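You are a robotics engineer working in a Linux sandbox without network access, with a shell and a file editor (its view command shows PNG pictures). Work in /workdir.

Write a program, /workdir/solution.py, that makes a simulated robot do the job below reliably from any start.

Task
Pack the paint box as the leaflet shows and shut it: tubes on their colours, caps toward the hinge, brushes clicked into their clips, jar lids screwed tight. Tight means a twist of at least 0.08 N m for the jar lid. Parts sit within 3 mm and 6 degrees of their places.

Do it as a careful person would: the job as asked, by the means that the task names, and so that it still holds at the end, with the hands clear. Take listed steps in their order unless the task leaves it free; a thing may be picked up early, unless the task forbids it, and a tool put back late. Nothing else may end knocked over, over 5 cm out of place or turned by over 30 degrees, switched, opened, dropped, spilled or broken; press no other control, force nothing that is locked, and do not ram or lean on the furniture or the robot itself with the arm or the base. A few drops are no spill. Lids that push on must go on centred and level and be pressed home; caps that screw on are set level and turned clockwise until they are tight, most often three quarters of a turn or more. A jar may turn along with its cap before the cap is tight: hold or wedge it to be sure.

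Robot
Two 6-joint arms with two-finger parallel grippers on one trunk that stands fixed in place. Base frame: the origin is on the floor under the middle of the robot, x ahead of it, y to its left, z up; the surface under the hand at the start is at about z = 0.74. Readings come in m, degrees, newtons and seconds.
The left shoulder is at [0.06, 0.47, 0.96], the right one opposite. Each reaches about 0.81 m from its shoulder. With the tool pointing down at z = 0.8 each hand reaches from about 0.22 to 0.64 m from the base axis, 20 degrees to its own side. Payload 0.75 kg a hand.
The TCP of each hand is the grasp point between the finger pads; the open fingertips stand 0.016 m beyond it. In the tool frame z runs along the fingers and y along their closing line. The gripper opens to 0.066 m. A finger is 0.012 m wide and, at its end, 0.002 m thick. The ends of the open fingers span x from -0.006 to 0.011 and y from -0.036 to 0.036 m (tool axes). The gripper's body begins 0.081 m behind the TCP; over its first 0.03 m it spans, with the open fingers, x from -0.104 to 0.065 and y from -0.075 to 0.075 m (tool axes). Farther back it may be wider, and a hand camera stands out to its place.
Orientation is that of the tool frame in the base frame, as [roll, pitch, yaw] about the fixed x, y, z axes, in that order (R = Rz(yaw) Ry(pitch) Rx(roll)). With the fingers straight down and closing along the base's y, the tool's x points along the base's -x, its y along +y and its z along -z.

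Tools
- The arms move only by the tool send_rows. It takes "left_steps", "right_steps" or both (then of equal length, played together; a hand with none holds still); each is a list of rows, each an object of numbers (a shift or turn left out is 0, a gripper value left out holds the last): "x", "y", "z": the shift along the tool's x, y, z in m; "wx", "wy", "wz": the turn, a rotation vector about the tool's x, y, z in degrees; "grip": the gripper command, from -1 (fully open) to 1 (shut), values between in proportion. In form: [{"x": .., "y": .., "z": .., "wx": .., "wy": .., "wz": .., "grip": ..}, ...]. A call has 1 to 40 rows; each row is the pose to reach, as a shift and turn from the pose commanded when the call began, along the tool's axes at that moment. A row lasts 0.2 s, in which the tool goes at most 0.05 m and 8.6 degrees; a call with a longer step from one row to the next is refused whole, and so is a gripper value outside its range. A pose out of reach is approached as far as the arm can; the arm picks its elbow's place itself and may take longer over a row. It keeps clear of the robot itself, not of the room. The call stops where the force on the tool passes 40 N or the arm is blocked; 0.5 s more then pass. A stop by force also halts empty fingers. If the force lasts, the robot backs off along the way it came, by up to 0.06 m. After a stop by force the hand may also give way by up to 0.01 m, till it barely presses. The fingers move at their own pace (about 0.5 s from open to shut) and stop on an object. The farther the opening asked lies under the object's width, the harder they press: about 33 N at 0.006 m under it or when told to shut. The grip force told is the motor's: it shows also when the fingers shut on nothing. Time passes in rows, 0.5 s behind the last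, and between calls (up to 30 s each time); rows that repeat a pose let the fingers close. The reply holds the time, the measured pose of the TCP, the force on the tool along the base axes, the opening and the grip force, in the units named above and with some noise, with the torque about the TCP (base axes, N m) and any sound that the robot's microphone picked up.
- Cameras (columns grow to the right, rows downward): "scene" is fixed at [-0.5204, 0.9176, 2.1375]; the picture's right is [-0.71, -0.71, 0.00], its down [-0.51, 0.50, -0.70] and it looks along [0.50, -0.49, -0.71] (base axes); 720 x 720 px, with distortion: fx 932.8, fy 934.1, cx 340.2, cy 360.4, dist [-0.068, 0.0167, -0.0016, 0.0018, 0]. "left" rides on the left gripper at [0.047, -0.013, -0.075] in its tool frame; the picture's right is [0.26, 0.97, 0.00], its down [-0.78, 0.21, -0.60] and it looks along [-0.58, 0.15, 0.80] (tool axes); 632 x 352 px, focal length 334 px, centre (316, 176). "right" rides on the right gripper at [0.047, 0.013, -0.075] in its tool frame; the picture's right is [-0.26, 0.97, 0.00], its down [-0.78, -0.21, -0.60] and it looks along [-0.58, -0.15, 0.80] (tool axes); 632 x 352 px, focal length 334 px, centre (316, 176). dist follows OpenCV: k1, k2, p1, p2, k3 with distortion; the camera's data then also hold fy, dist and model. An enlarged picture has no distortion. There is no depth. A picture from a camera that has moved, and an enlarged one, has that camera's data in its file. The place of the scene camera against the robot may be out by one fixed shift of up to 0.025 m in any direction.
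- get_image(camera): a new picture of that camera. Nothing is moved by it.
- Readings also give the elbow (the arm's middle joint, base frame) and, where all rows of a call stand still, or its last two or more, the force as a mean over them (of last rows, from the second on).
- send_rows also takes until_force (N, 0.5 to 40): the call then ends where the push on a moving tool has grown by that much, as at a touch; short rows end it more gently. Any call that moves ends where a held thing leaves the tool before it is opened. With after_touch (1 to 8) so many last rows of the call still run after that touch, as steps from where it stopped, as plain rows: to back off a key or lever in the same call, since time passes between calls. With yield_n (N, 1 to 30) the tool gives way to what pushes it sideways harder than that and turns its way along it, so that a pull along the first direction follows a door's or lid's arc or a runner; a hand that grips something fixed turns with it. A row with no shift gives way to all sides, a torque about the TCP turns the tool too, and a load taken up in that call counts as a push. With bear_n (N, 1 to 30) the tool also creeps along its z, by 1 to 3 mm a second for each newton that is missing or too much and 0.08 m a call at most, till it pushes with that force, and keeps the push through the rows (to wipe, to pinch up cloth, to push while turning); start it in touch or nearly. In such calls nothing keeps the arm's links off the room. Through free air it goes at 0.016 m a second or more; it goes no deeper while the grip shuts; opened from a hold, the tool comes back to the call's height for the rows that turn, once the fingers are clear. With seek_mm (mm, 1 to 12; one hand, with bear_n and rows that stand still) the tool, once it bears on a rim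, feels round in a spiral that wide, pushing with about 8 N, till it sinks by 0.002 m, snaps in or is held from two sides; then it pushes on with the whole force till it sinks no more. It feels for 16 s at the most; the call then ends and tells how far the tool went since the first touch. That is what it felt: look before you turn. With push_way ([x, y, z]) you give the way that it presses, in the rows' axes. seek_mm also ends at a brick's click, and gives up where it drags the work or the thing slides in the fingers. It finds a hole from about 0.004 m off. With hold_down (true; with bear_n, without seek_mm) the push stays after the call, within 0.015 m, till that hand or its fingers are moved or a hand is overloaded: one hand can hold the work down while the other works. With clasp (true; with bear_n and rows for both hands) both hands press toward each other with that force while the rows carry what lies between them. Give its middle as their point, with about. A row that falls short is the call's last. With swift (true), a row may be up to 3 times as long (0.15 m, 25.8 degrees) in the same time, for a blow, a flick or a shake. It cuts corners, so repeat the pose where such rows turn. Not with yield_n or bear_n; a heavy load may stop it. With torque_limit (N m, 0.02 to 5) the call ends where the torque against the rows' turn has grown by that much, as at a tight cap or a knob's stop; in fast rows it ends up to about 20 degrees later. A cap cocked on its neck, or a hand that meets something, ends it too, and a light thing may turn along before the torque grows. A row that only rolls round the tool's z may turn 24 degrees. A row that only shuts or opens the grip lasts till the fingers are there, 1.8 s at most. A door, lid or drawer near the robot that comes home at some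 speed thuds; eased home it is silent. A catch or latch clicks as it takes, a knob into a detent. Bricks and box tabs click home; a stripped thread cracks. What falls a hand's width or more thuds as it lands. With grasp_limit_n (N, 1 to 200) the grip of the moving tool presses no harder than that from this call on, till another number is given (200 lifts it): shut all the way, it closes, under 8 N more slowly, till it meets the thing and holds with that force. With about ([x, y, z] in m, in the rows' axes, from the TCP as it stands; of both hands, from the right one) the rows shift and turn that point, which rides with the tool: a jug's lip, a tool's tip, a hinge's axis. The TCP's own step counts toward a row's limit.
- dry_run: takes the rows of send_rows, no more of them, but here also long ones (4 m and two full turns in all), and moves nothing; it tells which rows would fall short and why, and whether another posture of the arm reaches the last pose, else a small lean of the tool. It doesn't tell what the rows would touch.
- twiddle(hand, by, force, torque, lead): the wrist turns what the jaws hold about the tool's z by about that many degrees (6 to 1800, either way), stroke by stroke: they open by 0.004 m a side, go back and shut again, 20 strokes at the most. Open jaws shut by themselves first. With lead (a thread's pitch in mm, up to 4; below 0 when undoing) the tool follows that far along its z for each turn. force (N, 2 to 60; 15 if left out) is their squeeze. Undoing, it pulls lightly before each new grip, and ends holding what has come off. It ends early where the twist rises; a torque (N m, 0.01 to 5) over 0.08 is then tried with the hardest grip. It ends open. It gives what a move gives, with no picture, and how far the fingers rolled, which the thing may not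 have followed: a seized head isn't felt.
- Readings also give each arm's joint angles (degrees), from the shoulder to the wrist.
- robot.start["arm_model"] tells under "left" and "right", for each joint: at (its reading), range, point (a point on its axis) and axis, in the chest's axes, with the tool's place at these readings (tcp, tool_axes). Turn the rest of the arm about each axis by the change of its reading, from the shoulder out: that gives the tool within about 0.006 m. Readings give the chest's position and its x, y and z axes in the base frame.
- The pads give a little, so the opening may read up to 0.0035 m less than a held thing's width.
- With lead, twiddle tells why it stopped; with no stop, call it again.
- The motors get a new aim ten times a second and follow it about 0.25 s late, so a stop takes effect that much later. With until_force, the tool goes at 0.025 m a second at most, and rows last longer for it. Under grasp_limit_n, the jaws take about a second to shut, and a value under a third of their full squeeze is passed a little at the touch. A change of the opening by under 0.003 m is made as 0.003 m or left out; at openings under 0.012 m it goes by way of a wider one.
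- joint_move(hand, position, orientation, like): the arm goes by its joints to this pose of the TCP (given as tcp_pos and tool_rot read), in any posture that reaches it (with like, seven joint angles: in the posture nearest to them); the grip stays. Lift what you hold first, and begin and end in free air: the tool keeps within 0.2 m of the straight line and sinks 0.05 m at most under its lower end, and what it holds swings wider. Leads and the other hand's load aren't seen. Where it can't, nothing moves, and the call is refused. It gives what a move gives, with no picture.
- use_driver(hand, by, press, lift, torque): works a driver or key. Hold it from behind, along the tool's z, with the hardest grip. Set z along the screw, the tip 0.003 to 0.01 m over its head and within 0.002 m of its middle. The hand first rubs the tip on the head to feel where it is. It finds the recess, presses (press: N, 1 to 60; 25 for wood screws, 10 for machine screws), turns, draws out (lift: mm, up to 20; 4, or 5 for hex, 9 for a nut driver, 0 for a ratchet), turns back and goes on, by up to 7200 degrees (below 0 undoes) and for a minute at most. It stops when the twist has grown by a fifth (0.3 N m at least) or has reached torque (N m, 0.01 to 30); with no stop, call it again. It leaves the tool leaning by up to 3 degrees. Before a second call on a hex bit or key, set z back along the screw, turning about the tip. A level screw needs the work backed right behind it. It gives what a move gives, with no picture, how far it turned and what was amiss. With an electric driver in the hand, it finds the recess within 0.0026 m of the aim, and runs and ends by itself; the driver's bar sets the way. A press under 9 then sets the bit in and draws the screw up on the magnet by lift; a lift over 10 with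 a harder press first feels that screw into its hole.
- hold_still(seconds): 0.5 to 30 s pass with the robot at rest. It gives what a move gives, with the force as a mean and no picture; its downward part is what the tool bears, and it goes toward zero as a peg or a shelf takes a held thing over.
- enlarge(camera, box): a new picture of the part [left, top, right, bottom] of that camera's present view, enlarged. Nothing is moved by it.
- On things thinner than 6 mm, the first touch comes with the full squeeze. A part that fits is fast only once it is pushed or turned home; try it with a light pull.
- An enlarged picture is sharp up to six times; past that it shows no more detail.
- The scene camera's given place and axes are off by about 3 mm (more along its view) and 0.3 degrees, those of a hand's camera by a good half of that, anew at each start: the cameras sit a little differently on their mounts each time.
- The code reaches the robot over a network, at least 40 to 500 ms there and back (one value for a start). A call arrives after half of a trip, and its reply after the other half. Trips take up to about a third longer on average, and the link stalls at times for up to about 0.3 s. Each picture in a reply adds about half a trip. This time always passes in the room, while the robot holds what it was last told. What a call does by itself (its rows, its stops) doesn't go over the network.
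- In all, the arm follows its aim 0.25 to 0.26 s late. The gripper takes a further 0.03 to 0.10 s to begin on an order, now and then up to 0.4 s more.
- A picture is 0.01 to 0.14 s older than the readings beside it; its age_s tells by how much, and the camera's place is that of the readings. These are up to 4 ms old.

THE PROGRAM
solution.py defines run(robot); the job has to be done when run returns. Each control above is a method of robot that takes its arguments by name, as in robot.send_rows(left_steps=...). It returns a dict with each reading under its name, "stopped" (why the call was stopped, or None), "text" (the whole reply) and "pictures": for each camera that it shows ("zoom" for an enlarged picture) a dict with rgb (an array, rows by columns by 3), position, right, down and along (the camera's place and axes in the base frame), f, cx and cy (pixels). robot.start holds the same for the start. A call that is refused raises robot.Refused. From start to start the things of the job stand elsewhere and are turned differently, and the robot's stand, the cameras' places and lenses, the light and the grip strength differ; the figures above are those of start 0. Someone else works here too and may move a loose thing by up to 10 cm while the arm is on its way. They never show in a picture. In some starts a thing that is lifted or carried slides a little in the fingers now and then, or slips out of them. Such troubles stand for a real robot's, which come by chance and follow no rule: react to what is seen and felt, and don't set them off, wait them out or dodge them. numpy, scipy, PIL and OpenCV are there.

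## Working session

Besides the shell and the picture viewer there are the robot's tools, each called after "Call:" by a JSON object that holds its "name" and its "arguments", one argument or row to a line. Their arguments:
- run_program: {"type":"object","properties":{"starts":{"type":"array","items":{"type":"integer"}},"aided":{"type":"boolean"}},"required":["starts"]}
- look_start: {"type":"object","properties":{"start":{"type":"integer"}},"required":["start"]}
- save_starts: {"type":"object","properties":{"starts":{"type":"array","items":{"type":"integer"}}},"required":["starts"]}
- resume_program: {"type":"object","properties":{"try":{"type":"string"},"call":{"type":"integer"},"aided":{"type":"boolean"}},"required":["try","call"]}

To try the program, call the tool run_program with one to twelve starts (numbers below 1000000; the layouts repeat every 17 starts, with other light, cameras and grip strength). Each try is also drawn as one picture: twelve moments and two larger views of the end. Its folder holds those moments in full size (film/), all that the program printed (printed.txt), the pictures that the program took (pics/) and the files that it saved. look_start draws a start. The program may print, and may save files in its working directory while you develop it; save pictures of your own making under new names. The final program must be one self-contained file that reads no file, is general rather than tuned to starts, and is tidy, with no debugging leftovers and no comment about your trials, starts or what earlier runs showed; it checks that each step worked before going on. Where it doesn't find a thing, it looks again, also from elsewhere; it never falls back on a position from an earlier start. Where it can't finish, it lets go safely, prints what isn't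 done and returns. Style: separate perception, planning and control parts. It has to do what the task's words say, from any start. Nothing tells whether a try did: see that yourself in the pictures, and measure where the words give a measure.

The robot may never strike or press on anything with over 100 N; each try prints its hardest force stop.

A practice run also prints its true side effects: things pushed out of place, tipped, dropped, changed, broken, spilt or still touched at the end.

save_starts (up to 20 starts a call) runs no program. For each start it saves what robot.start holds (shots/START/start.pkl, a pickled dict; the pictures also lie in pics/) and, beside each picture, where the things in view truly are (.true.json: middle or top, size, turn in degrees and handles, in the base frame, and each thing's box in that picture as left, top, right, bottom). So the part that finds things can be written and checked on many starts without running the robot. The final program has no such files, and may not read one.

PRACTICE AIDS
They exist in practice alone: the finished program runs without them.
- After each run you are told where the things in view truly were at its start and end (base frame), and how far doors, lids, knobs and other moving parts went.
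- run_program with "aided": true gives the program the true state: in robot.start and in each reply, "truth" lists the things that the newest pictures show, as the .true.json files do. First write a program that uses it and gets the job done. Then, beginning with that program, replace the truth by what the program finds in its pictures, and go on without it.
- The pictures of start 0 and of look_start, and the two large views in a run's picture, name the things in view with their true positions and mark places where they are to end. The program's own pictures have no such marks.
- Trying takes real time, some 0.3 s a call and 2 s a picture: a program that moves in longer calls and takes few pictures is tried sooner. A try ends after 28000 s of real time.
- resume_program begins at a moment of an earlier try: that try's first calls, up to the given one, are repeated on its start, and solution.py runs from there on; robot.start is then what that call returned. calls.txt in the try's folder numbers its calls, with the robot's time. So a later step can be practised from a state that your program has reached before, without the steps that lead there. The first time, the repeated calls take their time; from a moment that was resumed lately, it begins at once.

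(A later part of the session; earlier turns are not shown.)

View /workdir/tmp/a.png

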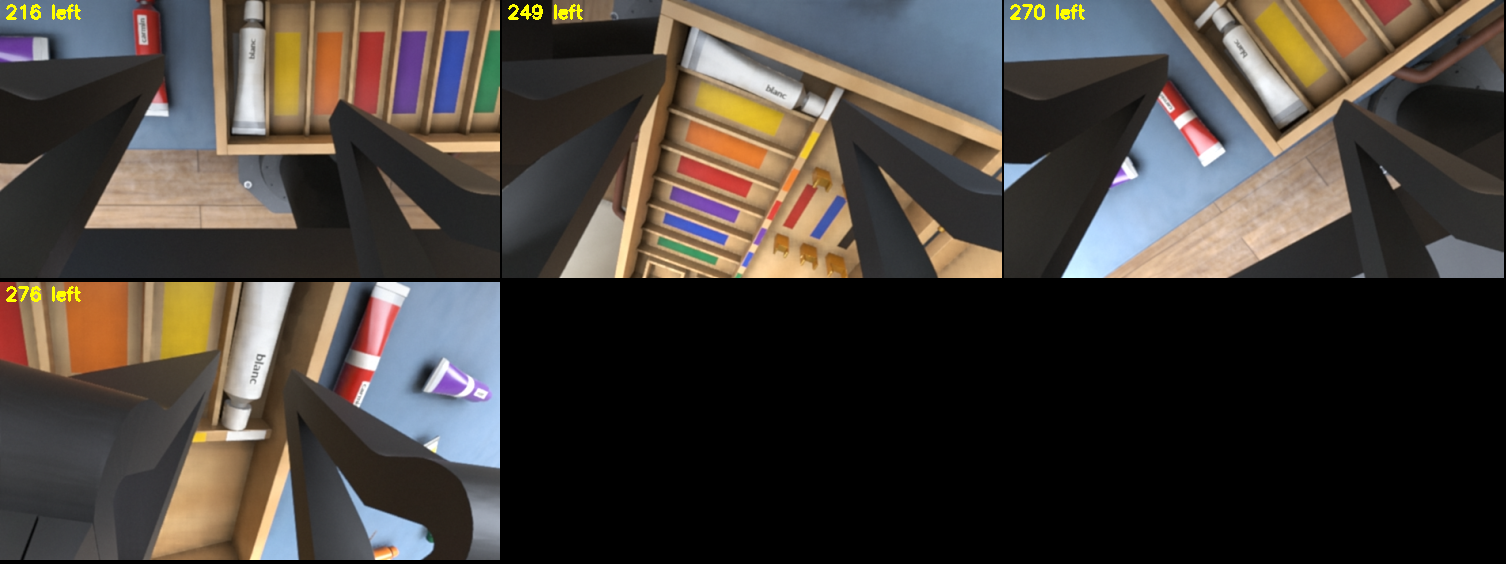

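```bash
cd /workdir && sed -n 1,30p src/10_shapes.py; sed -n 1,235p src/45_ways.py
```

```text
# ======================================================================================
# Shapes. The box's own frame lies under its middle: x toward the jars, y toward the hinge.
# A part's own frame lies in its middle; a tube's cap is at +y, a brush's bristles are at +x.
# ======================================================================================

COLOURS = {
    "table": (99, 121, 147), "wood": (200, 168, 126), "floor": (155, 127, 94), "brass": (145, 102, 32),
    "brown": (85, 58, 42), "white": (195, 195, 195), "yellow": (198, 172, 48), "orange": (188, 106, 44),
    "red": (168, 56, 52), "purple": (99, 60, 144), "blue": (56, 80, 168), "green": (49, 118, 81),
    "black": (54, 56, 59), "metal": (145, 145, 145), "amber": (152, 94, 41), "cream": (229, 214, 155),
    "teal": (38, 74, 86), "bristle": (198, 180, 143), "paper": (222, 222, 222), "print": (190, 190, 190)}
TUBE_COLOURS = ("white", "yellow", "orange", "red", "purple", "blue", "green")
BRUSH_RADIUS = {"red": 3.5, "blue": 4.5, "black": 5.5}
SLOT_X = -125.0 + 33.0 * np.arange(7)
TUBE_PLAY = (-2.4, 3.0)
RESTING_ROLLS = (0, 30, -30, 90, -90, 150, -150, 180)
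TIPPED = pose(0.4 * Z, turn(10.5 * X))
CLIP_X = (-67.0, 13.0)
CLIP_Y = 26.1 + 27.0 * np.arange(3)
POCKETS = ((117.0, -67.0, 17.6), (117.0, -14.0, 17.6), (117.0, 55.0, 25.6))
POCKETED = ("tin", "jar")
BOX_HALF = (148.0, 110.5)
FLOOR, DIVIDER_TOP, POCKET_TOP, RIM, REST_HEIGHT = 8.0, 17.0, 19.0, 36.0, 12.0
LID_TIGHT, THREAD_LENGTH, THREAD_PITCH = 41.8, 5.7, 3.0
HINGE = np.array([0.0, 111.3, RIM])
COVER_OPEN = 105.0
PAD = np.array([3.2, 0.0, 16.0])
WIDE = 66.0



@dataclass
class Manner:
    """How a kind of part is held: where, how deep and how hard, the play of the open fingers on taking it
    and on letting go, how high over its seat it is lined up, and the turns of the hand that will do."""
    point: tuple
    depth: float
    force: float
    play: float
    parting: float
    entry: float
    yaws: tuple
    pitches: tuple
    rolls: tuple = (0,)


def both_ways(*angles):
    return (0,) + tuple(s * angle for angle in angles for s in (1, -1))


MANNERS = {
    "tube": Manner((0, 8, 0), 1.6, 8, 17, 6, 14, (90, 270), both_ways(12, 24, 35, 46), both_ways(8, 16, 22, 29)),
    "brush": Manner((0, 0, 0), 2.5, 200, 17, 8, 11, (0, 180), both_ways(15, 25, 34, 42), both_ways(8, 14, 20)),
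    "tin": Manner((0, 0, 9.5), 3.0, 20, 16, 5, 14.5, (0, 90, 180, 270), both_ways(8, 16, 25, 35)),
    "jar": Manner((0, 0, 0), 3.0, 20, 18, 6, 14.5, (0, 90, 180, 270), both_ways(8, 16, 25, 35)),
    "lid": Manner((0, 0, 0), 1.5, 15, 18, 10, 5, tuple(range(0, 360, 30)), both_ways(12, 24, 35))}
HOVER, BACK, LIFT = 44.0, 70.0, 55.0


@dataclass(eq=False)
class Grasp:
    """The tool's pose in a thing's frame, the width between the pads, the opening to come with, and a cost."""
    tool: np.ndarray
    width: float
    opening: float
    cost: float


@dataclass
class Way:
    """Which hand takes a thing how, and where it goes: to a pose in the box's frame, or to one on the table."""
    thing: Thing
    side: str
    grasp: Grasp
    goal: np.ndarray


def tool_on(point, depth, yaw, pitch=0, roll=0):
    """The tool with its fingertips so deep beyond a point."""
    return pose(point, turn(Z * yaw) @ turn(X * roll) @ turn(Y * pitch) @ DOWN) @ pose(Z * depth - PAD)


def backed(tool, distance):
    return tool @ pose(-Z * distance)


def grasps_of(thing):
    """The ways to hold a thing. Those on a tube that has rolled are set as if it hadn't, in a slot the fingers
    must not come down beyond the dividers, and a cocked lid is pinched along the axis that it has tipped about."""
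    manner, grasps, between_dividers = MANNERS[thing.kind], [], in_slot(thing)
    if is_cocked(thing):
        x, y, _ = (inverse(thing.in_box) @ thing.seat)[:3, 3]
        manner = dataclasses.replace(manner, yaws=math.degrees(math.atan2(y, x)) + np.array([0, 180]), pitches=(0,))
    upright = rolled(np.eye(4), -resting_roll(thing))
    for yaw in manner.yaws:
        across = turn(Z * yaw)[:, 1]
        width = 2 * float(99 - thing.shape.cast(manner.point + 99 * across, -across[None])[0][0])
        for pitch, roll in itertools.product(manner.pitches, manner.rolls):
            cost = (pitch / 20) ** 2 + (roll / 14) ** 2 + 2.0 * (thing.kind == "brush" and yaw == 180)
            depth = max(min(manner.depth, 1.0), manner.depth - abs(roll) / 30 - abs(pitch) / 25)
            tool = upright @ tool_on(manner.point, depth, yaw, pitch, roll)
            plays = (8, 5) if between_dividers else (manner.play - abs(roll) / 4, 6)
            grasps += [Grasp(tool, width, min(WIDE, width + play), cost + more) for play, more in zip(plays, (0, 9))]
    return grasps


def strain(side, tools, hand, solids, graze=0.8):
    """What speaks against the arm's going through these poses; infinite if it can't."""
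    joints = []
    for tool in tools:
        joints.append(joints_at(side, tool))
        if joint_room(joints[-1]) < 0.5 or np.abs(joints[-1] - joints[max(len(joints) - 2, 0)]).max() > 70:
            return math.inf
    room = min(solids.clearance(arm_balls(side, each, hand), 3.0) for each in joints)
    return math.inf if room < -graze else 2.0 * (3 - room) + 0.6 * max(0.0, 10 - min(map(joint_room, joints)))


def taking_strain(side, thing, frame, grasp, solids):
    tool = frame @ grasp.tool
    near_robot = max(0.0, 275 - frame[0, 3]) * (tool[0, 2] + 0.6) / 4
    tools = (backed(tool, BACK), tool, shifted(tool, Z * LIFT))
    graze = 2.0 if thing.in_box is None or thing.kind == "tube" else 0.8
    return near_robot + strain(side, tools, hand_balls(grasp.opening), solids, graze)


def putting_strain(side, thing, frame, grasp, solids):
    tool = frame @ grasp.tool
    hand = hand_balls(grasp.width + MANNERS[thing.kind].parting / 3)
    return strain(side, (shifted(tool, Z * HOVER), tool, backed(tool, LIFT)), hand, solids)


def drop_height(thing, tool, width):
    """How high over its seat a tube is let go, so that no fingertip is caught between the dividers."""
    if thing.kind != "tube":
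        return 0.0
    tips = apply(tool, grid(FINGER_LINES[2, :, 0], (-width / 2 - 2, width / 2 + 2), PAD[2:]))
    return max(0.3, TABLE + DIVIDER_TOP - 1.5 - tips[:, 2].min())


def cheapest_first(options, further_cost):
    """Goes through (cost, option) pairs by total cost; the further cost is worked out only when it is needed."""
    waiting = []
    for index, (cost, option) in enumerate(sorted(options, key=first_of) + [(math.inf, None)]):
        while waiting and waiting[0][0] <= cost:
            yield heapq.heappop(waiting)[2]
        if option is not None and (total := cost + further_cost(option)) < math.inf:
            heapq.heappush(waiting, (total, index, option))


def seats_of(thing):
    """The poses in the box that will do for a thing, each with a cost. A brush is round, so it may be rolled;
    in the hand it looks a little nearer to its bristles' end than it is, which is allowed for. A tube goes in with
    its label down only if it won't be turned over."""
    if thing.kind == "brush":
        return [(abs(roll) / 1.5, thing.seat @ pose(0.8 * X, turn(X * roll))) for roll in both_ways(10, 20, 30)]
    if thing.kind == "tube" and thing.tries >= MANY_TRIES:
        return [(0, thing.seat), (5, rolled(thing.seat, 180))]
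    return [(0, thing.seat @ level_pose(0, 0, 0, yaw)) for yaw in np.arange(0, 360, max(thing.period, 45))]


def ways_to_seat(world, thing, from_here=True):
    """The ways to put a thing into its seat, the best first; from here: those that can take it where it lies."""
    solids = solids_of(world, thing, detailed=True)

    @functools.cache
    def taking(side, grasp):
        return taking_strain(side, thing, thing.pose, grasp, solids) if from_here else 0.0

    def further_cost(way):
        goal = world.box.pose @ way.goal
        drop = drop_height(thing, goal @ way.grasp.tool, way.grasp.width)
        if drop > 5.6 or taking(way.side, way.grasp) == math.inf:
            return math.inf
        putting = putting_strain(way.side, thing, shifted(goal, Z * drop), way.grasp, solids)
        return taking(way.side, way.grasp) + putting + drop ** 2 / 3

    choices = itertools.product(SIDES, grasps_of(thing), seats_of(thing))
    return cheapest_first([(grasp.cost + cost, Way(thing, side, grasp, seat)) for side, grasp, (cost, seat) in choices],
                          further_cost)


def takings(world, thing):
    """The hands and grasps that can take a thing where it lies, the best first."""
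    solids = solids_of(world, thing, detailed=True)
    return cheapest_first([(grasp.cost, (side, grasp)) for side in SIDES for grasp in grasps_of(thing)],
                          lambda option: taking_strain(option[0], thing, thing.pose, option[1], solids))


def free_poses(world, thing, sides, box_poses):
    """Poses on bare table, clear of the box at all these poses, those within easy reach of the hands first."""
    room = ndimage.distance_transform_edt(world.on_table(CELLS) & ~world.clutter) * CELL
    bodies = [(other.shape, other.pose) for other in world.known(thing)] + [(OPEN_BOX, box) for box in box_poses]
    for shape, frame in bodies:
        room = np.minimum(room, footprint_distance(shape, frame, CELLS))
    places = grid(np.arange(290, 680, 20), np.arange(-600, 601, 20), np.arange(0, 360, 30))
    probes = grid(*(np.linspace(-half, half, 2 + int(half / 12)) for half in thing.shape.half[:2])) @ (1, 1j)
    probes = (places[:, :2] @ (1, 1j))[:, None] + np.exp(1j * np.radians(places[:, 2:])) * probes
    cells = (np.array([probes.real, probes.imag]) - CELLS[0, 0, :, None, None]) / CELL
    room = ndimage.map_coordinates(room, cells, order=1).min(1)
    cost = 0.15 * norm(places[:, :2] - world.box.pose[:2, 3]) + 4 * np.maximum(45 - room, 0)
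    cost += sum(np.abs(norm(places[:, :2] - SHOULDER[side][:2]) - 400) ** 2 / 120 for side in sides)
    best = [k for k in np.argsort(cost) if room[k] > 22]
    return [level_pose(x, y, TABLE + thing.height, yaw) for x, y, yaw in places[best[:120] + best[120:1500:7]]]


def ways_aside(world, thing, box_poses, holds=None):
    """Ways to a free spot from where the thing can go to its seat once the box is at the last of these poses.
    A tube that has rolled is turned back toward label-up, as far as two slanting holds allow."""
    later = world.with_box_at(box_poses[-1])
    twin = later.parts[world.parts.index(thing)]
    solids, solids_later = solids_of(world, thing, detailed=True), solids_of(later, twin, detailed=True)
    onward = list(itertools.islice(ways_to_seat(later, twin, from_here=False), 16))
    now = resting_roll(thing)

    @functools.cache
    def goals(side, roll):
        sides = (side, onward[0].side if onward else side)
        return [resting(spot, roll) for spot in free_poses(world, thing, sides, box_poses)]

    @functools.cache
    def leads_on(side, roll, index):
        return not onward or any(taking_strain(way.side, thing, goals(side, roll)[index], way.grasp, solids_later) < 6
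                                 for way in onward)

    for roll in [each for each in RESTING_ROLLS if abs(each) < abs(now) and abs(wrap(each - now)) <= 60] + [now]:
        fitting = ((side, grasp) for side, grasp in holds or takings(world, thing)
                   if abs(rolled(np.eye(4), roll) @ grasp.tool)[2, 1] < 0.55)
        for side, grasp in itertools.islice(fitting, 16):
            for index, goal in enumerate(goals(side, roll)):
                if putting_strain(side, thing, goal, grasp, solids) < 7.5 and leads_on(side, roll, index):
                    yield Way(thing, side, grasp, goal)
                    break


def can_take(world, part, box):
    """Whether a hand could take a loose part if the box had that pose."""
    later = world.with_box_at(box)
    twin = later.parts[world.parts.index(part)]
    return twin.pose is not None and any(takings(later, twin))


def parts_near(world, box):
    return [part for part in world.known(world.rest) if part.in_box is None and distance_from_box(part, [box]) < 200]


def cut_off(world, box):
    """The loose parts that can well be taken now but not with the box at that pose."""
    return [part for part in parts_near(world, box) if not is_behind_cover(world.box.pose, part.pose[:3, 3])
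            and not can_take(world, part, box) and any(takings(world, part))]


def covered_part(world):
    """A loose part that no hand can take because of the box, if there is one."""
    return next((part for part in parts_near(world, world.box.pose)
                 if not any(takings(world, part)) and can_take(world, part, shifted(world.box.pose, X * 2000))), None)


# The box is worked on where both hands reach all over it, with its hinge away from the robot.
HANDY_Y, HANDY_YAW = (-20.0, 0.0, 20.0, 40.0, 60.0, 80.0, 100.0, 120.0), -90.0
SWEPT = Shape([block((-148, 148), (-132, 138), (0, 1), "wood")])


def handy_x(world):
    return max(355.0, world.edge + 100) + np.array([0.0, 15.0])
```

```bash
cd /workdir && sed -n 36,260p src/50_control.py; grep -n "def in_seat" -A32 src/*.py
```

```text
    def opening(self, side):
        return 1000 * self.readings[f"{side}_grip_width"]


class Lag:
    """How far each joint comes to rest short of its aim, by gravity and friction; refined with every free move."""

    def __init__(self):
        self.sense = np.ones(6)
        self.factors = np.array([[0, 0.18, 0, 0], [-1.1, 1.05, -0.35, 0.12], [-0.15, 0.35, 0.1, 0.1],
                                 [0, 0.15, 0, 0], [0, 0.22, 0.1, 0], [0, 0.2, 0, 0]])
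        self.spread = np.array([np.diag(np.square([0.3, 0.12, 0.1, 0.05]))] * 6)

    def terms(self, joints):
        upper, fore, hand = np.radians(np.cumsum(joints[[1, 2, 4]]))
        upper, fore, hand = 0.6 * math.cos(upper) + 3 * math.sin(upper), 3 * math.sin(fore), 2 * math.sin(hand)
        load = np.array([0, upper + 0.55 * fore + 0.2 * hand - 3.3, fore + 0.4 * hand - 2.3, 0, hand, 0])
        return np.c_[np.ones(6), self.sense, load, load * self.sense]

    def at(self, joints):
        return (self.terms(joints) * self.factors).sum(1)

    def by_gravity(self, joints):
        return (self.terms(joints) * self.factors)[:, ::2].sum(1)

    def learn(self, joints, lag, which):
        for k, terms in zip(np.flatnonzero(which), self.terms(joints)[which]):
            spread = self.spread[k]
            spread[0, 0] += 0.04 ** 2
            gain = spread @ terms / (terms @ spread @ terms + 0.17 ** 2)
            self.factors[k] += gain * (lag[k] - terms @ self.factors[k])
            self.spread[k] = spread - np.outer(gain, terms @ spread)


class Arm:
    """Moves one arm to true poses. Its aim is the pose last commanded, as the robot reads poses."""
    STIFFNESS = np.array([0.75, 4.6, 3.96, 0.175, 0.65, 0.18])
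    NOTICEABLE = np.array([0.04, 0.06, 0.08, 0.12, 0.1, 0.15])

    def __init__(self, link, side, calibration):
        self.link, self.side, self.calibration = link, side, calibration
        self.lag, self.aim = Lag(), link.read_tool(side)
        self.load = self.held = self.origin = None
        self.width = 0.0

    @property
    def joints(self):
        return self.link.joints(self.side)

    @property
    def tool(self):
        return self.calibration.tool(self.side, self.joints)

    @property
    def opening(self):
        return self.link.opening(self.side)

    @property
    def holds(self):
        return self.load is not None and -5.5 < self.opening - self.width < 3

    def height_over(self, tool):
        return (apply(self.tool, PAD) - apply(tool, PAD))[2]

    def rows_to(self, aims, unwound=False):
        """The rows for these aims; unwound, their turns go on past half a turn instead of leaping back."""
        rows, last = [], np.zeros(3)
        for aim in aims:
            shift, vector = six_of(inverse(self.aim) @ aim).reshape(2, 3)
            last = min((vector, vector - 360 * unwound * unit(vector)), key=lambda each: norm(each - last))
            rows.append(dict(zip(("x", "y", "z", "wx", "wy", "wz"), map(float, (*shift / 1000, *last)))))
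        return rows

    def send(self, aims, opening=None, expect_stop=False, **options):
        """Sends aims as rows. A stop or a pose out of reach makes the robot's aim the measured pose."""
        for first in range(0, len(aims), 40):
            rows = self.rows_to(aims[first:first + 40])
            if opening is not None:
                rows = [dict(row, grip=float(np.clip(1 - 2 * opening / WIDE, -1, 1))) for row in rows]
            reply = self.link.call("send_rows", **{f"{self.side}_steps": rows}, **options)
            self.aim = aims[first + len(rows) - 1]
            if reply["stopped"] or "out of reach" in reply["text"]:
                self.aim = self.link.read_tool(self.side)
                if not reply["stopped"]:
                    raise OutOfReach("a pose was out of reach")
                if not expect_stop:
                    raise Trouble(reply["stopped"])
                break
        return reply

    def set_aim(self):
        """Commands the present pose outright, in free air, so that the aim is known again."""
        self.aim = tool_at(self.side, self.joints + self.lag.factors[:, 0])
        try:
            self.link.call("joint_move", hand=self.side, position=list(self.aim[:3, 3] / 1000),
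                           orientation=list(Rotation.from_matrix(self.aim[:3, :3]).as_euler("xyz", degrees=True)))
        except Trouble:
            self.aim = tool_at(self.side, self.joints + self.lag.at(self.joints))

    def aims_between(self, first, last, step):
        """Aims along a straight line in the joints, close enough together for one row each."""
        count = max(1, math.ceil(np.abs((last - first) / (3.2, 3.2, 4, 7.5, 7.5, 7.5)).max()))
        while True:
            aims = [tool_at(self.side, joints) for joints in np.linspace(first, last, count + 1)]
            excess = (np.array(list(map(gap, aims, aims[1:]))) / (step, 8.2)).max()
            if excess <= 1:
                return aims[1:]
            count = max(count + 1, int(count * excess))

    def follow(self, path, opening=None, step=38, free=True, **options):
        """Goes through read joints, aiming beyond each by the lag expected there."""
        joints, aim, aims, run = self.joints, joints_at(self.side, self.aim), [], np.zeros(6)
        for target in path:
            moving = np.abs(target - joints) > self.NOTICEABLE
            sense = np.where(moving, np.sign(target - joints), self.lag.sense)
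            run = np.where(sense == self.lag.sense, run, 0) + np.abs(target - joints) * moving
            self.lag.sense = sense
            joints = np.where(moving, target, joints)
            last, aim = aim, np.where(moving, target + self.lag.at(target), aim)
            aims += self.aims_between(last, aim, step)
        reply = self.send(aims + aims[-1:], opening, **options)
        if free:
            lag = aim - self.joints
            if np.abs(lag - self.lag.at(self.joints))[run > 0.1].max(initial=0) < 1.6:
                self.lag.learn(self.joints, lag, run > 0.1)
        return reply

    def move(self, *tools, step=20, **options):
        """Goes in straight lines through true poses."""
        path = []
        for start, end in zip((self.tool,) + tools, tools):
            far, angle = gap(start, end)
            count = max(1, math.ceil(max(1.3 * far / step, angle / 5)))
            path += [self.calibration.joints(self.side, between(start, end, k / count)) for k in range(1, count + 1)]
        if min(map(joint_room, path[len(path) // 2:])) < -6:
            raise Trouble("a pose lies outside the arm's range")
        return self.follow(path, step=max(step, 25), **options)

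    def settle(self, tool, within=0.8, tries=3):
        """Comes to rest at a true pose, in free air, by repeated small moves."""
        for _ in range(tries):
            if norm(apply(self.tool, PAD) - apply(tool, PAD)) < within and gap(self.tool, tool)[1] < 1:
                break
            self.move(tool)

    def grip(self, opening, force=None):
        return self.send([self.aim] * 2, opening, **({} if force is None else {"grasp_limit_n": force}))

    def release(self, play):
        self.grip(min(WIDE, self.opening + play))

    def sag_for(self, force):
        """The joint offsets with which the fingertips push with this force (N, base axes) on what stops them."""
        joints = self.joints
        rates = np.array([apply(tool_at(self.side, joints + 0.01 * axis), PAD) for axis in np.eye(6)])
        rates = (rates - apply(tool_at(self.side, joints), PAD)) / 1000 / math.radians(0.01)
        return rates @ force / self.STIFFNESS

    def shift_aim(self, joints, rows=3, **options):
        """Moves the aim by so much in each joint, whatever the arm does."""
        first = joints_at(self.side, self.aim)
        aims = [tool_at(self.side, q) for q in np.linspace(first, first + joints, rows + 1)[1:]]
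        return self.send(aims + aims[-1:], **options)

    def press(self, forces, done):
        """Presses down with each force in turn till done() holds, and eases off again."""
        sag, applied = self.sag_for(-Z), 0.0
        for force in forces:
            if done():
                break
            if self.shift_aim(sag * (force - applied), expect_stop=True)["stopped"]:
                return
            applied = force
        if applied:
            self.shift_aim(-sag * applied)

    def lean(self, force):
        """Aims so that the arm, its friction aside, bears down with this force where it stands."""
        aim = self.joints + self.lag.by_gravity(self.joints) + self.sag_for(-Z * force)
        self.shift_aim(aim - joints_at(self.side, self.aim), 1)

    def spin(self, angle, **options):
        """Turns the wrist alone; tells why it was stopped, if it was."""
        rows = max(2, min(8, math.ceil(abs(angle) / 3.3)), math.ceil(abs(angle) / 6.7))
        return self.shift_aim(np.eye(6)[5] * angle, rows, **options)["stopped"]

    def twist(self, last_spin, torque, stride):
        """Turns the wrist clockwise up to a joint angle, bearing down lightly; tells whether it meets that torque."""
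        def resists(angle, **options):
            stopped = self.spin(angle, expect_stop=True, **options)
            astray = np.abs(apply(self.tool, PAD * Z) - axis + 1.5 * Z).max() > 6.5 or abs(self.opening - width) > 2.5
            if astray or (stopped and "torque" not in stopped):
                raise Trouble("the fingers have lost their hold in turning")
            return bool(stopped) or -self.tool[:3, 2] @ self.link.readings[f"{self.side}_wrist_torque"] > torque

        axis, width = apply(self.tool, PAD * Z), self.opening
        self.lean(4)
        for _ in range(16):
            angle = min(stride, last_spin - self.joints[5])
            if angle < 3:
                break
            if resists(angle, torque_limit=torque):
                self.lean(4)
                holds_firm = sum([resists(3.3) for _ in range(4)][1:]) >= 2
                self.lean(4)
                if holds_firm:
                    return True
        return False

    def can_reach(self, tool, with_margin):
        """Whether the robot's own body leaves room to come in to a true pose; in doubt, the robot is asked."""
        ends = [self.calibration.joints(self.side, each) for each in (backed(tool, BACK), tool)]
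        if tool[0, 3] > 305 and backed(tool, 200)[0, 3] > 275 and ends[0][2] < 122:
            return True
        ends = [end + self.lag.by_gravity(end) + np.array([0, 1.8, 1.8, 0, 0, 0]) * with_margin for end in ends]
        above = [shifted(tool_at(self.side, joints), Z * 50) for joints in np.linspace(self.joints, ends[0], 7)[1:-1]]
        rows = self.rows_to(above + [tool_at(self.side, end) for end in ends], unwound=True)
        text = self.link.call("dry_run", **{f"{self.side}_steps": rows})["text"]
        return not ("robot's body" in text and re.search(r"short: row [\d, ]*[67]", text))
src/30_world.py:200:def in_seat(thing):
src/30_world.py-201-    """Whether a thing has been seen in its seat: with room to spare at first, within bounds after many tries."""
src/30_world.py-202-    if thing.in_box is None or thing.doubt > 8:
src/30_world.py-203-        return False
src/30_world.py-204-    off = inverse(thing.seat) @ thing.in_box
src/30_world.py-205-    x, y, z = off[:3, 3]
src/30_world.py-206-    if thing.kind == "lid":
src/30_world.py-207-        return math.hypot(x, y) < 3 and z < 5
src/30_world.py-208-    distance, angle, tilt = (2.6, 4.5, 6) if thing.tries < MANY_TRIES else (3.2, 6, 181)
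src/30_world.py-209-    if thing.kind == "tube":
src/30_world.py-210-        y = np.clip(y + 0.25, *TUBE_PLAY)
src/30_world.py-211-        distance -= 0.5 * (thing.tries < 5 and not thing.packed)
src/30_world.py-212-    turned = abs(wrap(yaw_of(off), thing.period))
src/30_world.py-213-    return math.hypot(x, y) < distance and z < 3 and turned < angle and tilt_of(off) < tilt
src/30_world.py-214-
src/30_world.py-215-
src/30_world.py-216-def in_slot(thing):
src/30_world.py-217-    """Whether a thing is a tube that lies in its own slot, be it rolled to one side or tipped on to its flat end."""
src/30_world.py-218-    if thing.kind != "tube" or thing.in_box is None:
src/30_world.py-219-        return False
src/30_world.py-220-    off = inverse(thing.seat) @ thing.in_box
src/30_world.py-221-    return norm(off[:3, 3]) < 7 and abs(yaw_of(off)) < 10
src/30_world.py-222-
src/30_world.py-223-
src/30_world.py-224-def is_cocked(thing):
src/30_world.py-225-    """Whether a thing is a lid that has slid to one side on its jar's neck, where it lies tilted."""
src/30_world.py-226-    if thing.kind != "lid" or thing.in_box is None:
src/30_world.py-227-        return False
src/30_world.py-228-    return 3 <= norm((thing.in_box - thing.seat)[:2, 3]) < 9 and thing.in_box[2, 3] > RIM
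src/30_world.py-229-
src/30_world.py-230-
src/30_world.py-231-def over_jar(world, lid):
src/30_world.py-232-    """A lid's pose if it were level on its jar, which has a little play in its pocket."""
```

```bash
cd /workdir && for r in runs/04[0-3]_* runs/03[5-9]_*; do grep -B3 -A14 "righting" $r/log.txt 2>/dev/null | grep "righting\|righted\|packed\|released" | sed "s|^|${r:5} |" | cut -c1-150; done | head -90; echo; for r in runs/04[23]_*; do grep "packed .* tube False" $r/log.txt | grep array | sed "s|^|${r:5} |" | cut -c1-150; done | head -70
```

```text
041_start22 [337]   righting blue tube
041_start22 [350]   righted [ 0.6  0.7 -0.5 -1. ] tilt 0
041_start22 [352]   packed blue tube True (array([ 0.8,  0.8, -0. , -0.2]), 0) true [ 0.6  0.7 -0.5 -1. ] tilt 0
042_start38 [126]   packed white tube False (array([-5.3, -1. , -3.5,  4.1]), -30) true [-3.3 -0.1 -0.5  2. ] tilt 30
042_start38 [128]   righting white tube
042_start38 [139]   righted [ 0.6  1.9 -0.5  0. ] tilt 0
042_start38 [143]   packed white tube False (array([ 0.6,  2.2, -0. ,  0.1]), 0) true [ 0.6  1.9 -0.5  0. ] tilt 0
043_start51 [397]   righting green tube
043_start51 [411]   righted [-0.6  1.  -0.5  0. ] tilt 0
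043_start51 [411]   packed green tube True (array([-1. ,  0.9, -0. ,  0.7]), 0) true [-0.6  1.  -0.5  0. ] tilt 0
043_start56 [276]   righting blue tube
043_start56 [288]   righted [ 0.1  2.  -0.5  0. ] tilt 0
043_start56 [292]   packed blue tube False (array([ 0.5,  2. , -0.1,  0.4]), 0) true [ 0.1  2.  -0.5  0. ] tilt 0
043_start58 [164]   righting white tube
043_start58 [175]   righted [ 2.3  1.8 -0.5 -2. ] tilt 0
043_start58 [179]   packed white tube False (array([ 1.9,  1.9, -0. , -2.3]), 0) true [ 2.3  1.8 -0.5 -2. ] tilt 0
043_start58 [382]   righting white tube
043_start58 [393]   righted [0.8 1.5 0.5 1. ] tilt 11
043_start58 [395]   packed white tube True (array([ 1.1,  1.5, -0. ,  0.1]), 0) true [0.8 1.5 0.5 1. ] tilt 11
043_start65 [195]   righting white tube
043_start65 [210]   righted [ 3.3  1.2 -0.5 -3. ] tilt 0
043_start65 [214]   packed white tube False (array([ 4.2,  1.9,  0. , -3. ]), 0) true [ 3.3  1.2 -0.5 -3. ] tilt 0
043_start65 [438]   packed green tube True (array([ 0.4, -1.5, -0. , -0.8]), 0) true [ 0.   0.1 -0.5  0. ] tilt 0
043_start65 [438]   righting white tube
043_start65 [449]   righted [ 4.   1.1 -0.5 -2. ] tilt 0
043_start65 [453]   packed white tube False (array([ 4. ,  2. ,  0. , -3.1]), 0) true [ 4.   1.1 -0.5 -2. ] tilt 0
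043_start65 [455]   righting white tube
043_start65 [466]   righted [ 4.   1.1 -0.5 -2. ] tilt 0
043_start65 [470]   packed white tube False (array([ 4.3,  2.3, -0. , -2.9]), 0) true [ 4.   1.1 -0.5 -2. ] tilt 0
043_start65 [472]   righting white tube
043_start65 [483]   righted [ 4.   1.1 -0.5 -2. ] tilt 0
043_start65 [487]   packed white tube False (array([ 3.9,  2.2,  0. , -2.5]), 0) true [ 4.   1.1 -0.5 -2. ] tilt 0
043_start65 [489]   righting white tube
043_start65 [501]   righted [ 4.   1.1 -0.5 -2. ] tilt 0
043_start65 [505]   packed white tube False (array([ 4.1,  2.3, -0. , -2.5]), 0) true [ 4.   1.1 -0.5 -2. ] tilt 0
043_start65 [507]   righting white tube
043_start65 [519]   righted [ 4.   1.1 -0.5 -2. ] tilt 0
043_start65 [523]   packed white tube False (array([ 4. ,  2.1,  0. , -3. ]), 0) true [ 4.   1.1 -0.5 -2. ] tilt 0
043_start65 [525]   righting white tube
043_start65 [537]   righted [ 4.   1.1 -0.5 -3. ] tilt 0
043_start65 [541]   packed white tube False (array([ 4. ,  2.2, -0. , -3.1]), 0) true [ 4.   1.1 -0.5 -3. ] tilt 0
043_start65 [543]   righting white tube
043_start65 [555]   righted [ 4.   1.1 -0.5 -2. ] tilt 0
043_start65 [559]   packed white tube False (array([ 3.5,  2.4,  0. , -2.7]), 0) true [ 4.   1.1 -0.5 -2. ] tilt 0
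043_start65 [561]   righting white tube
043_start65 [572]   righted [ 4.   1.1 -0.5 -2. ] tilt 0
043_start65 [576]   packed white tube False (array([ 3.9,  2.3,  0. , -2.6]), 0) true [ 4.   1.1 -0.5 -2. ] tilt 0
043_start65 [1030]   righting white tube
043_start65 [1041]   righted [ 3.3  3.2 -0.5 -3. ] tilt 0
043_start65 [1045]   packed white tube False (array([ 3.9,  1.8,  0. , -2.6]), 0) true [ 3.3  3.2 -0.5 -3. ] tilt 0
043_start65 [1047]   righting white tube
043_start65 [1058]   righted [ 3.4  4.2 -0.5 -3. ] tilt 0
043_start65 [1062]   packed white tube False (array([ 3.9,  2.1, -0. , -2.4]), 0) true [ 3.4  4.2 -0.5 -3. ] tilt 0
043_start65 [1064]   righting white tube
043_start65 [1077]   righted [ 3.4  4.2 -0.5 -3. ] tilt 0
043_start65 [1081]   packed white tube False (array([ 3.9,  2.1,  0. , -2.8]), 0) true [ 3.4  4.2 -0.5 -3. ] tilt 0
043_start65 [1083]   righting white tube
043_start65 [1094]   righted [ 3.4  4.2 -0.5 -3. ] tilt 0
043_start65 [1098]   packed white tube False (array([ 4.1,  2.4, -0. , -2.8]), 0) true [ 3.4  4.2 -0.5 -3. ] tilt 0
043_start65 [1100]   righting white tube
043_start65 [1111]   righted [ 3.4  4.2 -0.5 -3. ] tilt 0
043_start65 [1115]   packed white tube False (array([ 4.2,  2.1,  0. , -3. ]), 0) true [ 3.4  4.2 -0.5 -3. ] tilt 0
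043_start65 [1117]   righting white tube
043_start65 [1128]   righted [ 3.3  3.2 -0.5 -3. ] tilt 0
043_start65 [1132]   packed white tube False (array([ 4.2,  2.1, -0. , -2.8]), 0) true [ 3.3  3.2 -0.5 -3. ] tilt 0
043_start65 [1134]   righting white tube
043_start65 [1145]   righted [ 3.4  4.2 -0.5 -3. ] tilt 0
043_start65 [1149]   packed white tube False (array([ 4.1,  2.3,  0. , -3. ]), 0) true [ 3.4  4.2 -0.5 -3. ] tilt 0
043_start65 [1151]   righting white tube
043_start65 [1162]   righted [ 3.3  3.2 -0.5 -3. ] tilt 0
043_start65 [1166]   packed white tube False (array([ 4.1,  1.9, -0. , -2.9]), 0) true [ 3.3  3.2 -0.5 -3. ] tilt 0
043_start65 [1168]   righting white tube
043_start65 [1179]   righted [ 3.4  4.2 -0.5 -3. ] tilt 0
043_start65 [1183]   packed white tube False (array([ 4. ,  2.2,  0. , -3.1]), 0) true [ 3.4  4.2 -0.5 -3. ] tilt 0
043_start65 [1185]   righting white tube
043_start65 [1196]   righted [ 3.3  3.2 -0.5 -3. ] tilt 0
043_start65 [1200]   packed white tube False (array([ 4.1,  1.6, -0. , -2.8]), 0) true [ 3.3  3.2 -0.5 -3. ] tilt 0
043_start65 [1202]   righting white tube
043_start65 [1213]   righted [ 3.3  3.2 -0.5 -3. ] tilt 0
043_start65 [1217]   packed white tube False (array([ 4. ,  2.1,  0. , -2.9]), 0) true [ 3.3  3.2 -0.5 -3. ] tilt 0
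043_start65 [1219]   righting white tube
043_start65 [1230]   righted [ 3.3  3.2 -0.5 -3. ] tilt 0
043_start65 [1234]   packed white tube False (array([ 3.9,  1.8, -0. , -2.7]), 0) true [ 3.3  3.2 -0.5 -3. ] tilt 0
043_start65 [1245]   righting white tube
043_start65 [1257]   righted [ 3.3  3.2 -0.5 -3. ] tilt 0
043_start65 [1261]   packed white tube False (array([ 3.8,  2.2,  0. , -2.7]), 0) true [ 3.3  3.2 -0.5 -3. ] tilt 0
043_start65 [1263]   righting white tube
043_start65 [1274]   righted [ 3.3  3.2 -0.5 -3. ] tilt 0
043_start65 [1278]   packed white tube False (array([ 3.7,  1.9, -0. , -2.7]), 0) true [ 3.3  3.2 -0.5 -3. ] tilt 0
043_start65 [1280]   righting white tube

042_start38 [126]   packed white tube False (array([-5.3, -1. , -3.5,  4.1]), -30) true [-3.3 -0.1 -0.5  2. ] tilt 30
042_start38 [143]   packed white tube False (array([ 0.6,  2.2, -0. ,  0.1]), 0) true [ 0.6  1.9 -0.5  0. ] tilt 0
042_start40 [271]   packed orange tube False (array([ 0.8,  2.2, -0. , -0.3]), 0) true [ 1.4  3.  -0.5  0. ] tilt 0
042_start50 [169]   packed white tube False (array([1.9, 1.1, 0. , 1. ]), 0) true [1.6 1.4 0.5 1. ] tilt 6
042_start50 [245]   packed orange tube False (array([-2.3,  0.3,  0. , -0.3]), 0) true [-2.4  0.2 -0.5  0. ] tilt 0
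043_start51 [315]   packed purple tube False (array([ 3.9,  0.9,  0. , -3.6]), 0) true [ 3.3  1.3 -0.5 -3. ] tilt 0
043_start51 [395]   packed green tube False (array([ 2.4, -2.6, -0. , -2.1]), 30) true [ 2.2 -2.3 -0.5 -2. ] tilt 30
043_start56 [274]   packed blue tube False (array([ 2.3, -0.6,  0. , -1.3]), 30) true [ 1.9 -1.1 -0.5 -1. ] tilt 30
043_start56 [292]   packed blue tube False (array([ 0.5,  2. , -0.1,  0.4]), 0) true [ 0.1  2.  -0.5  0. ] tilt 0
043_start58 [162]   packed white tube False (array([-3.7,  0.5, -2. ,  5.8]), -30) true [-1.7  0.7 -0.5  4. ] tilt 30
043_start58 [179]   packed white tube False (array([ 1.9,  1.9, -0. , -2.3]), 0) true [ 2.3  1.8 -0.5 -2. ] tilt 0
043_start58 [329]   packed blue tube False (array([-0.8, -2.5, -0. , -1.7]), 0) true [ 1.2 -0.8 -0.5 -1. ] tilt 0
043_start65 [193]   packed white tube False (array([ 0.6, -1.1,  0. , -0. ]), -30) true [ 0.3 -0.7 -0.5  0. ] tilt 30
043_start65 [214]   packed white tube False (array([ 4.2,  1.9,  0. , -3. ]), 0) true [ 3.3  1.2 -0.5 -3. ] tilt 0
043_start65 [365]   packed purple tube False (array([ 1.9,  2. , -0. , -0.6]), 0) true [ 1.3  1.9 -0.5 -1. ] tilt 0
043_start65 [453]   packed white tube False (array([ 4. ,  2. ,  0. , -3.1]), 0) true [ 4.   1.1 -0.5 -2. ] tilt 0
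043_start65 [470]   packed white tube False (array([ 4.3,  2.3, -0. , -2.9]), 0) true [ 4.   1.1 -0.5 -2. ] tilt 0
043_start65 [487]   packed white tube False (array([ 3.9,  2.2,  0. , -2.5]), 0) true [ 4.   1.1 -0.5 -2. ] tilt 0
043_start65 [505]   packed white tube False (array([ 4.1,  2.3, -0. , -2.5]), 0) true [ 4.   1.1 -0.5 -2. ] tilt 0
043_start65 [523]   packed white tube False (array([ 4. ,  2.1,  0. , -3. ]), 0) true [ 4.   1.1 -0.5 -2. ] tilt 0
043_start65 [541]   packed white tube False (array([ 4. ,  2.2, -0. , -3.1]), 0) true [ 4.   1.1 -0.5 -3. ] tilt 0
043_start65 [559]   packed white tube False (array([ 3.5,  2.4,  0. , -2.7]), 0) true [ 4.   1.1 -0.5 -2. ] tilt 0
043_start65 [576]   packed white tube False (array([ 3.9,  2.3,  0. , -2.6]), 0) true [ 4.   1.1 -0.5 -2. ] tilt 0
043_start65 [1045]   packed white tube False (array([ 3.9,  1.8,  0. , -2.6]), 0) true [ 3.3  3.2 -0.5 -3. ] tilt 0
043_start65 [1062]   packed white tube False (array([ 3.9,  2.1, -0. , -2.4]), 0) true [ 3.4  4.2 -0.5 -3. ] tilt 0
043_start65 [1081]   packed white tube False (array([ 3.9,  2.1,  0. , -2.8]), 0) true [ 3.4  4.2 -0.5 -3. ] tilt 0
043_start65 [1098]   packed white tube False (array([ 4.1,  2.4, -0. , -2.8]), 0) true [ 3.4  4.2 -0.5 -3. ] tilt 0
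043_start65 [1115]   packed white tube False (array([ 4.2,  2.1,  0. , -3. ]), 0) true [ 3.4  4.2 -0.5 -3. ] tilt 0
043_start65 [1132]   packed white tube False (array([ 4.2,  2.1, -0. , -2.8]), 0) true [ 3.3  3.2 -0.5 -3. ] tilt 0
043_start65 [1149]   packed white tube False (array([ 4.1,  2.3,  0. , -3. ]), 0) true [ 3.4  4.2 -0.5 -3. ] tilt 0
043_start65 [1166]   packed white tube False (array([ 4.1,  1.9, -0. , -2.9]), 0) true [ 3.3  3.2 -0.5 -3. ] tilt 0
043_start65 [1183]   packed white tube False (array([ 4. ,  2.2,  0. , -3.1]), 0) true [ 3.4  4.2 -0.5 -3. ] tilt 0
043_start65 [1200]   packed white tube False (array([ 4.1,  1.6, -0. , -2.8]), 0) true [ 3.3  3.2 -0.5 -3. ] tilt 0
043_start65 [1217]   packed white tube False (array([ 4. ,  2.1,  0. , -2.9]), 0) true [ 3.3  3.2 -0.5 -3. ] tilt 0
043_start65 [1234]   packed white tube False (array([ 3.9,  1.8, -0. , -2.7]), 0) true [ 3.3  3.2 -0.5 -3. ] tilt 0
043_start65 [1261]   packed white tube False (array([ 3.8,  2.2,  0. , -2.7]), 0) true [ 3.3  3.2 -0.5 -3. ] tilt 0
043_start65 [1278]   packed white tube False (array([ 3.7,  1.9, -0. , -2.7]), 0) true [ 3.3  3.2 -0.5 -3. ] tilt 0
043_start65 [1295]   packed white tube False (array([ 3.8,  1.7,  0. , -2.7]), 0) true [ 3.3  3.2 -0.5 -3. ] tilt 0
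043_start65 [1312]   packed white tube False (array([ 4. ,  1.7, -0. , -2.7]), 0) true [ 3.3  2.2 -0.5 -3. ] tilt 0
043_start65 [1329]   packed white tube False (array([ 4.2,  2. ,  0. , -2.9]), 0) true [ 3.3  2.2 -0.5 -3. ] tilt 0
043_start65 [1346]   packed white tube False (array([ 4.3,  2.2, -0. , -2.9]), 0) true [ 3.3  2.2 -0.5 -3. ] tilt 0
043_start65 [1363]   packed white tube False (array([ 4.3,  2. ,  0. , -2.8]), 0) true [ 3.3  3.2 -0.5 -3. ] tilt 0
043_start65 [1380]   packed white tube False (array([ 4.4,  2.4, -0. , -2.8]), 0) true [ 3.3  3.2 -0.5 -3. ] tilt 0
```

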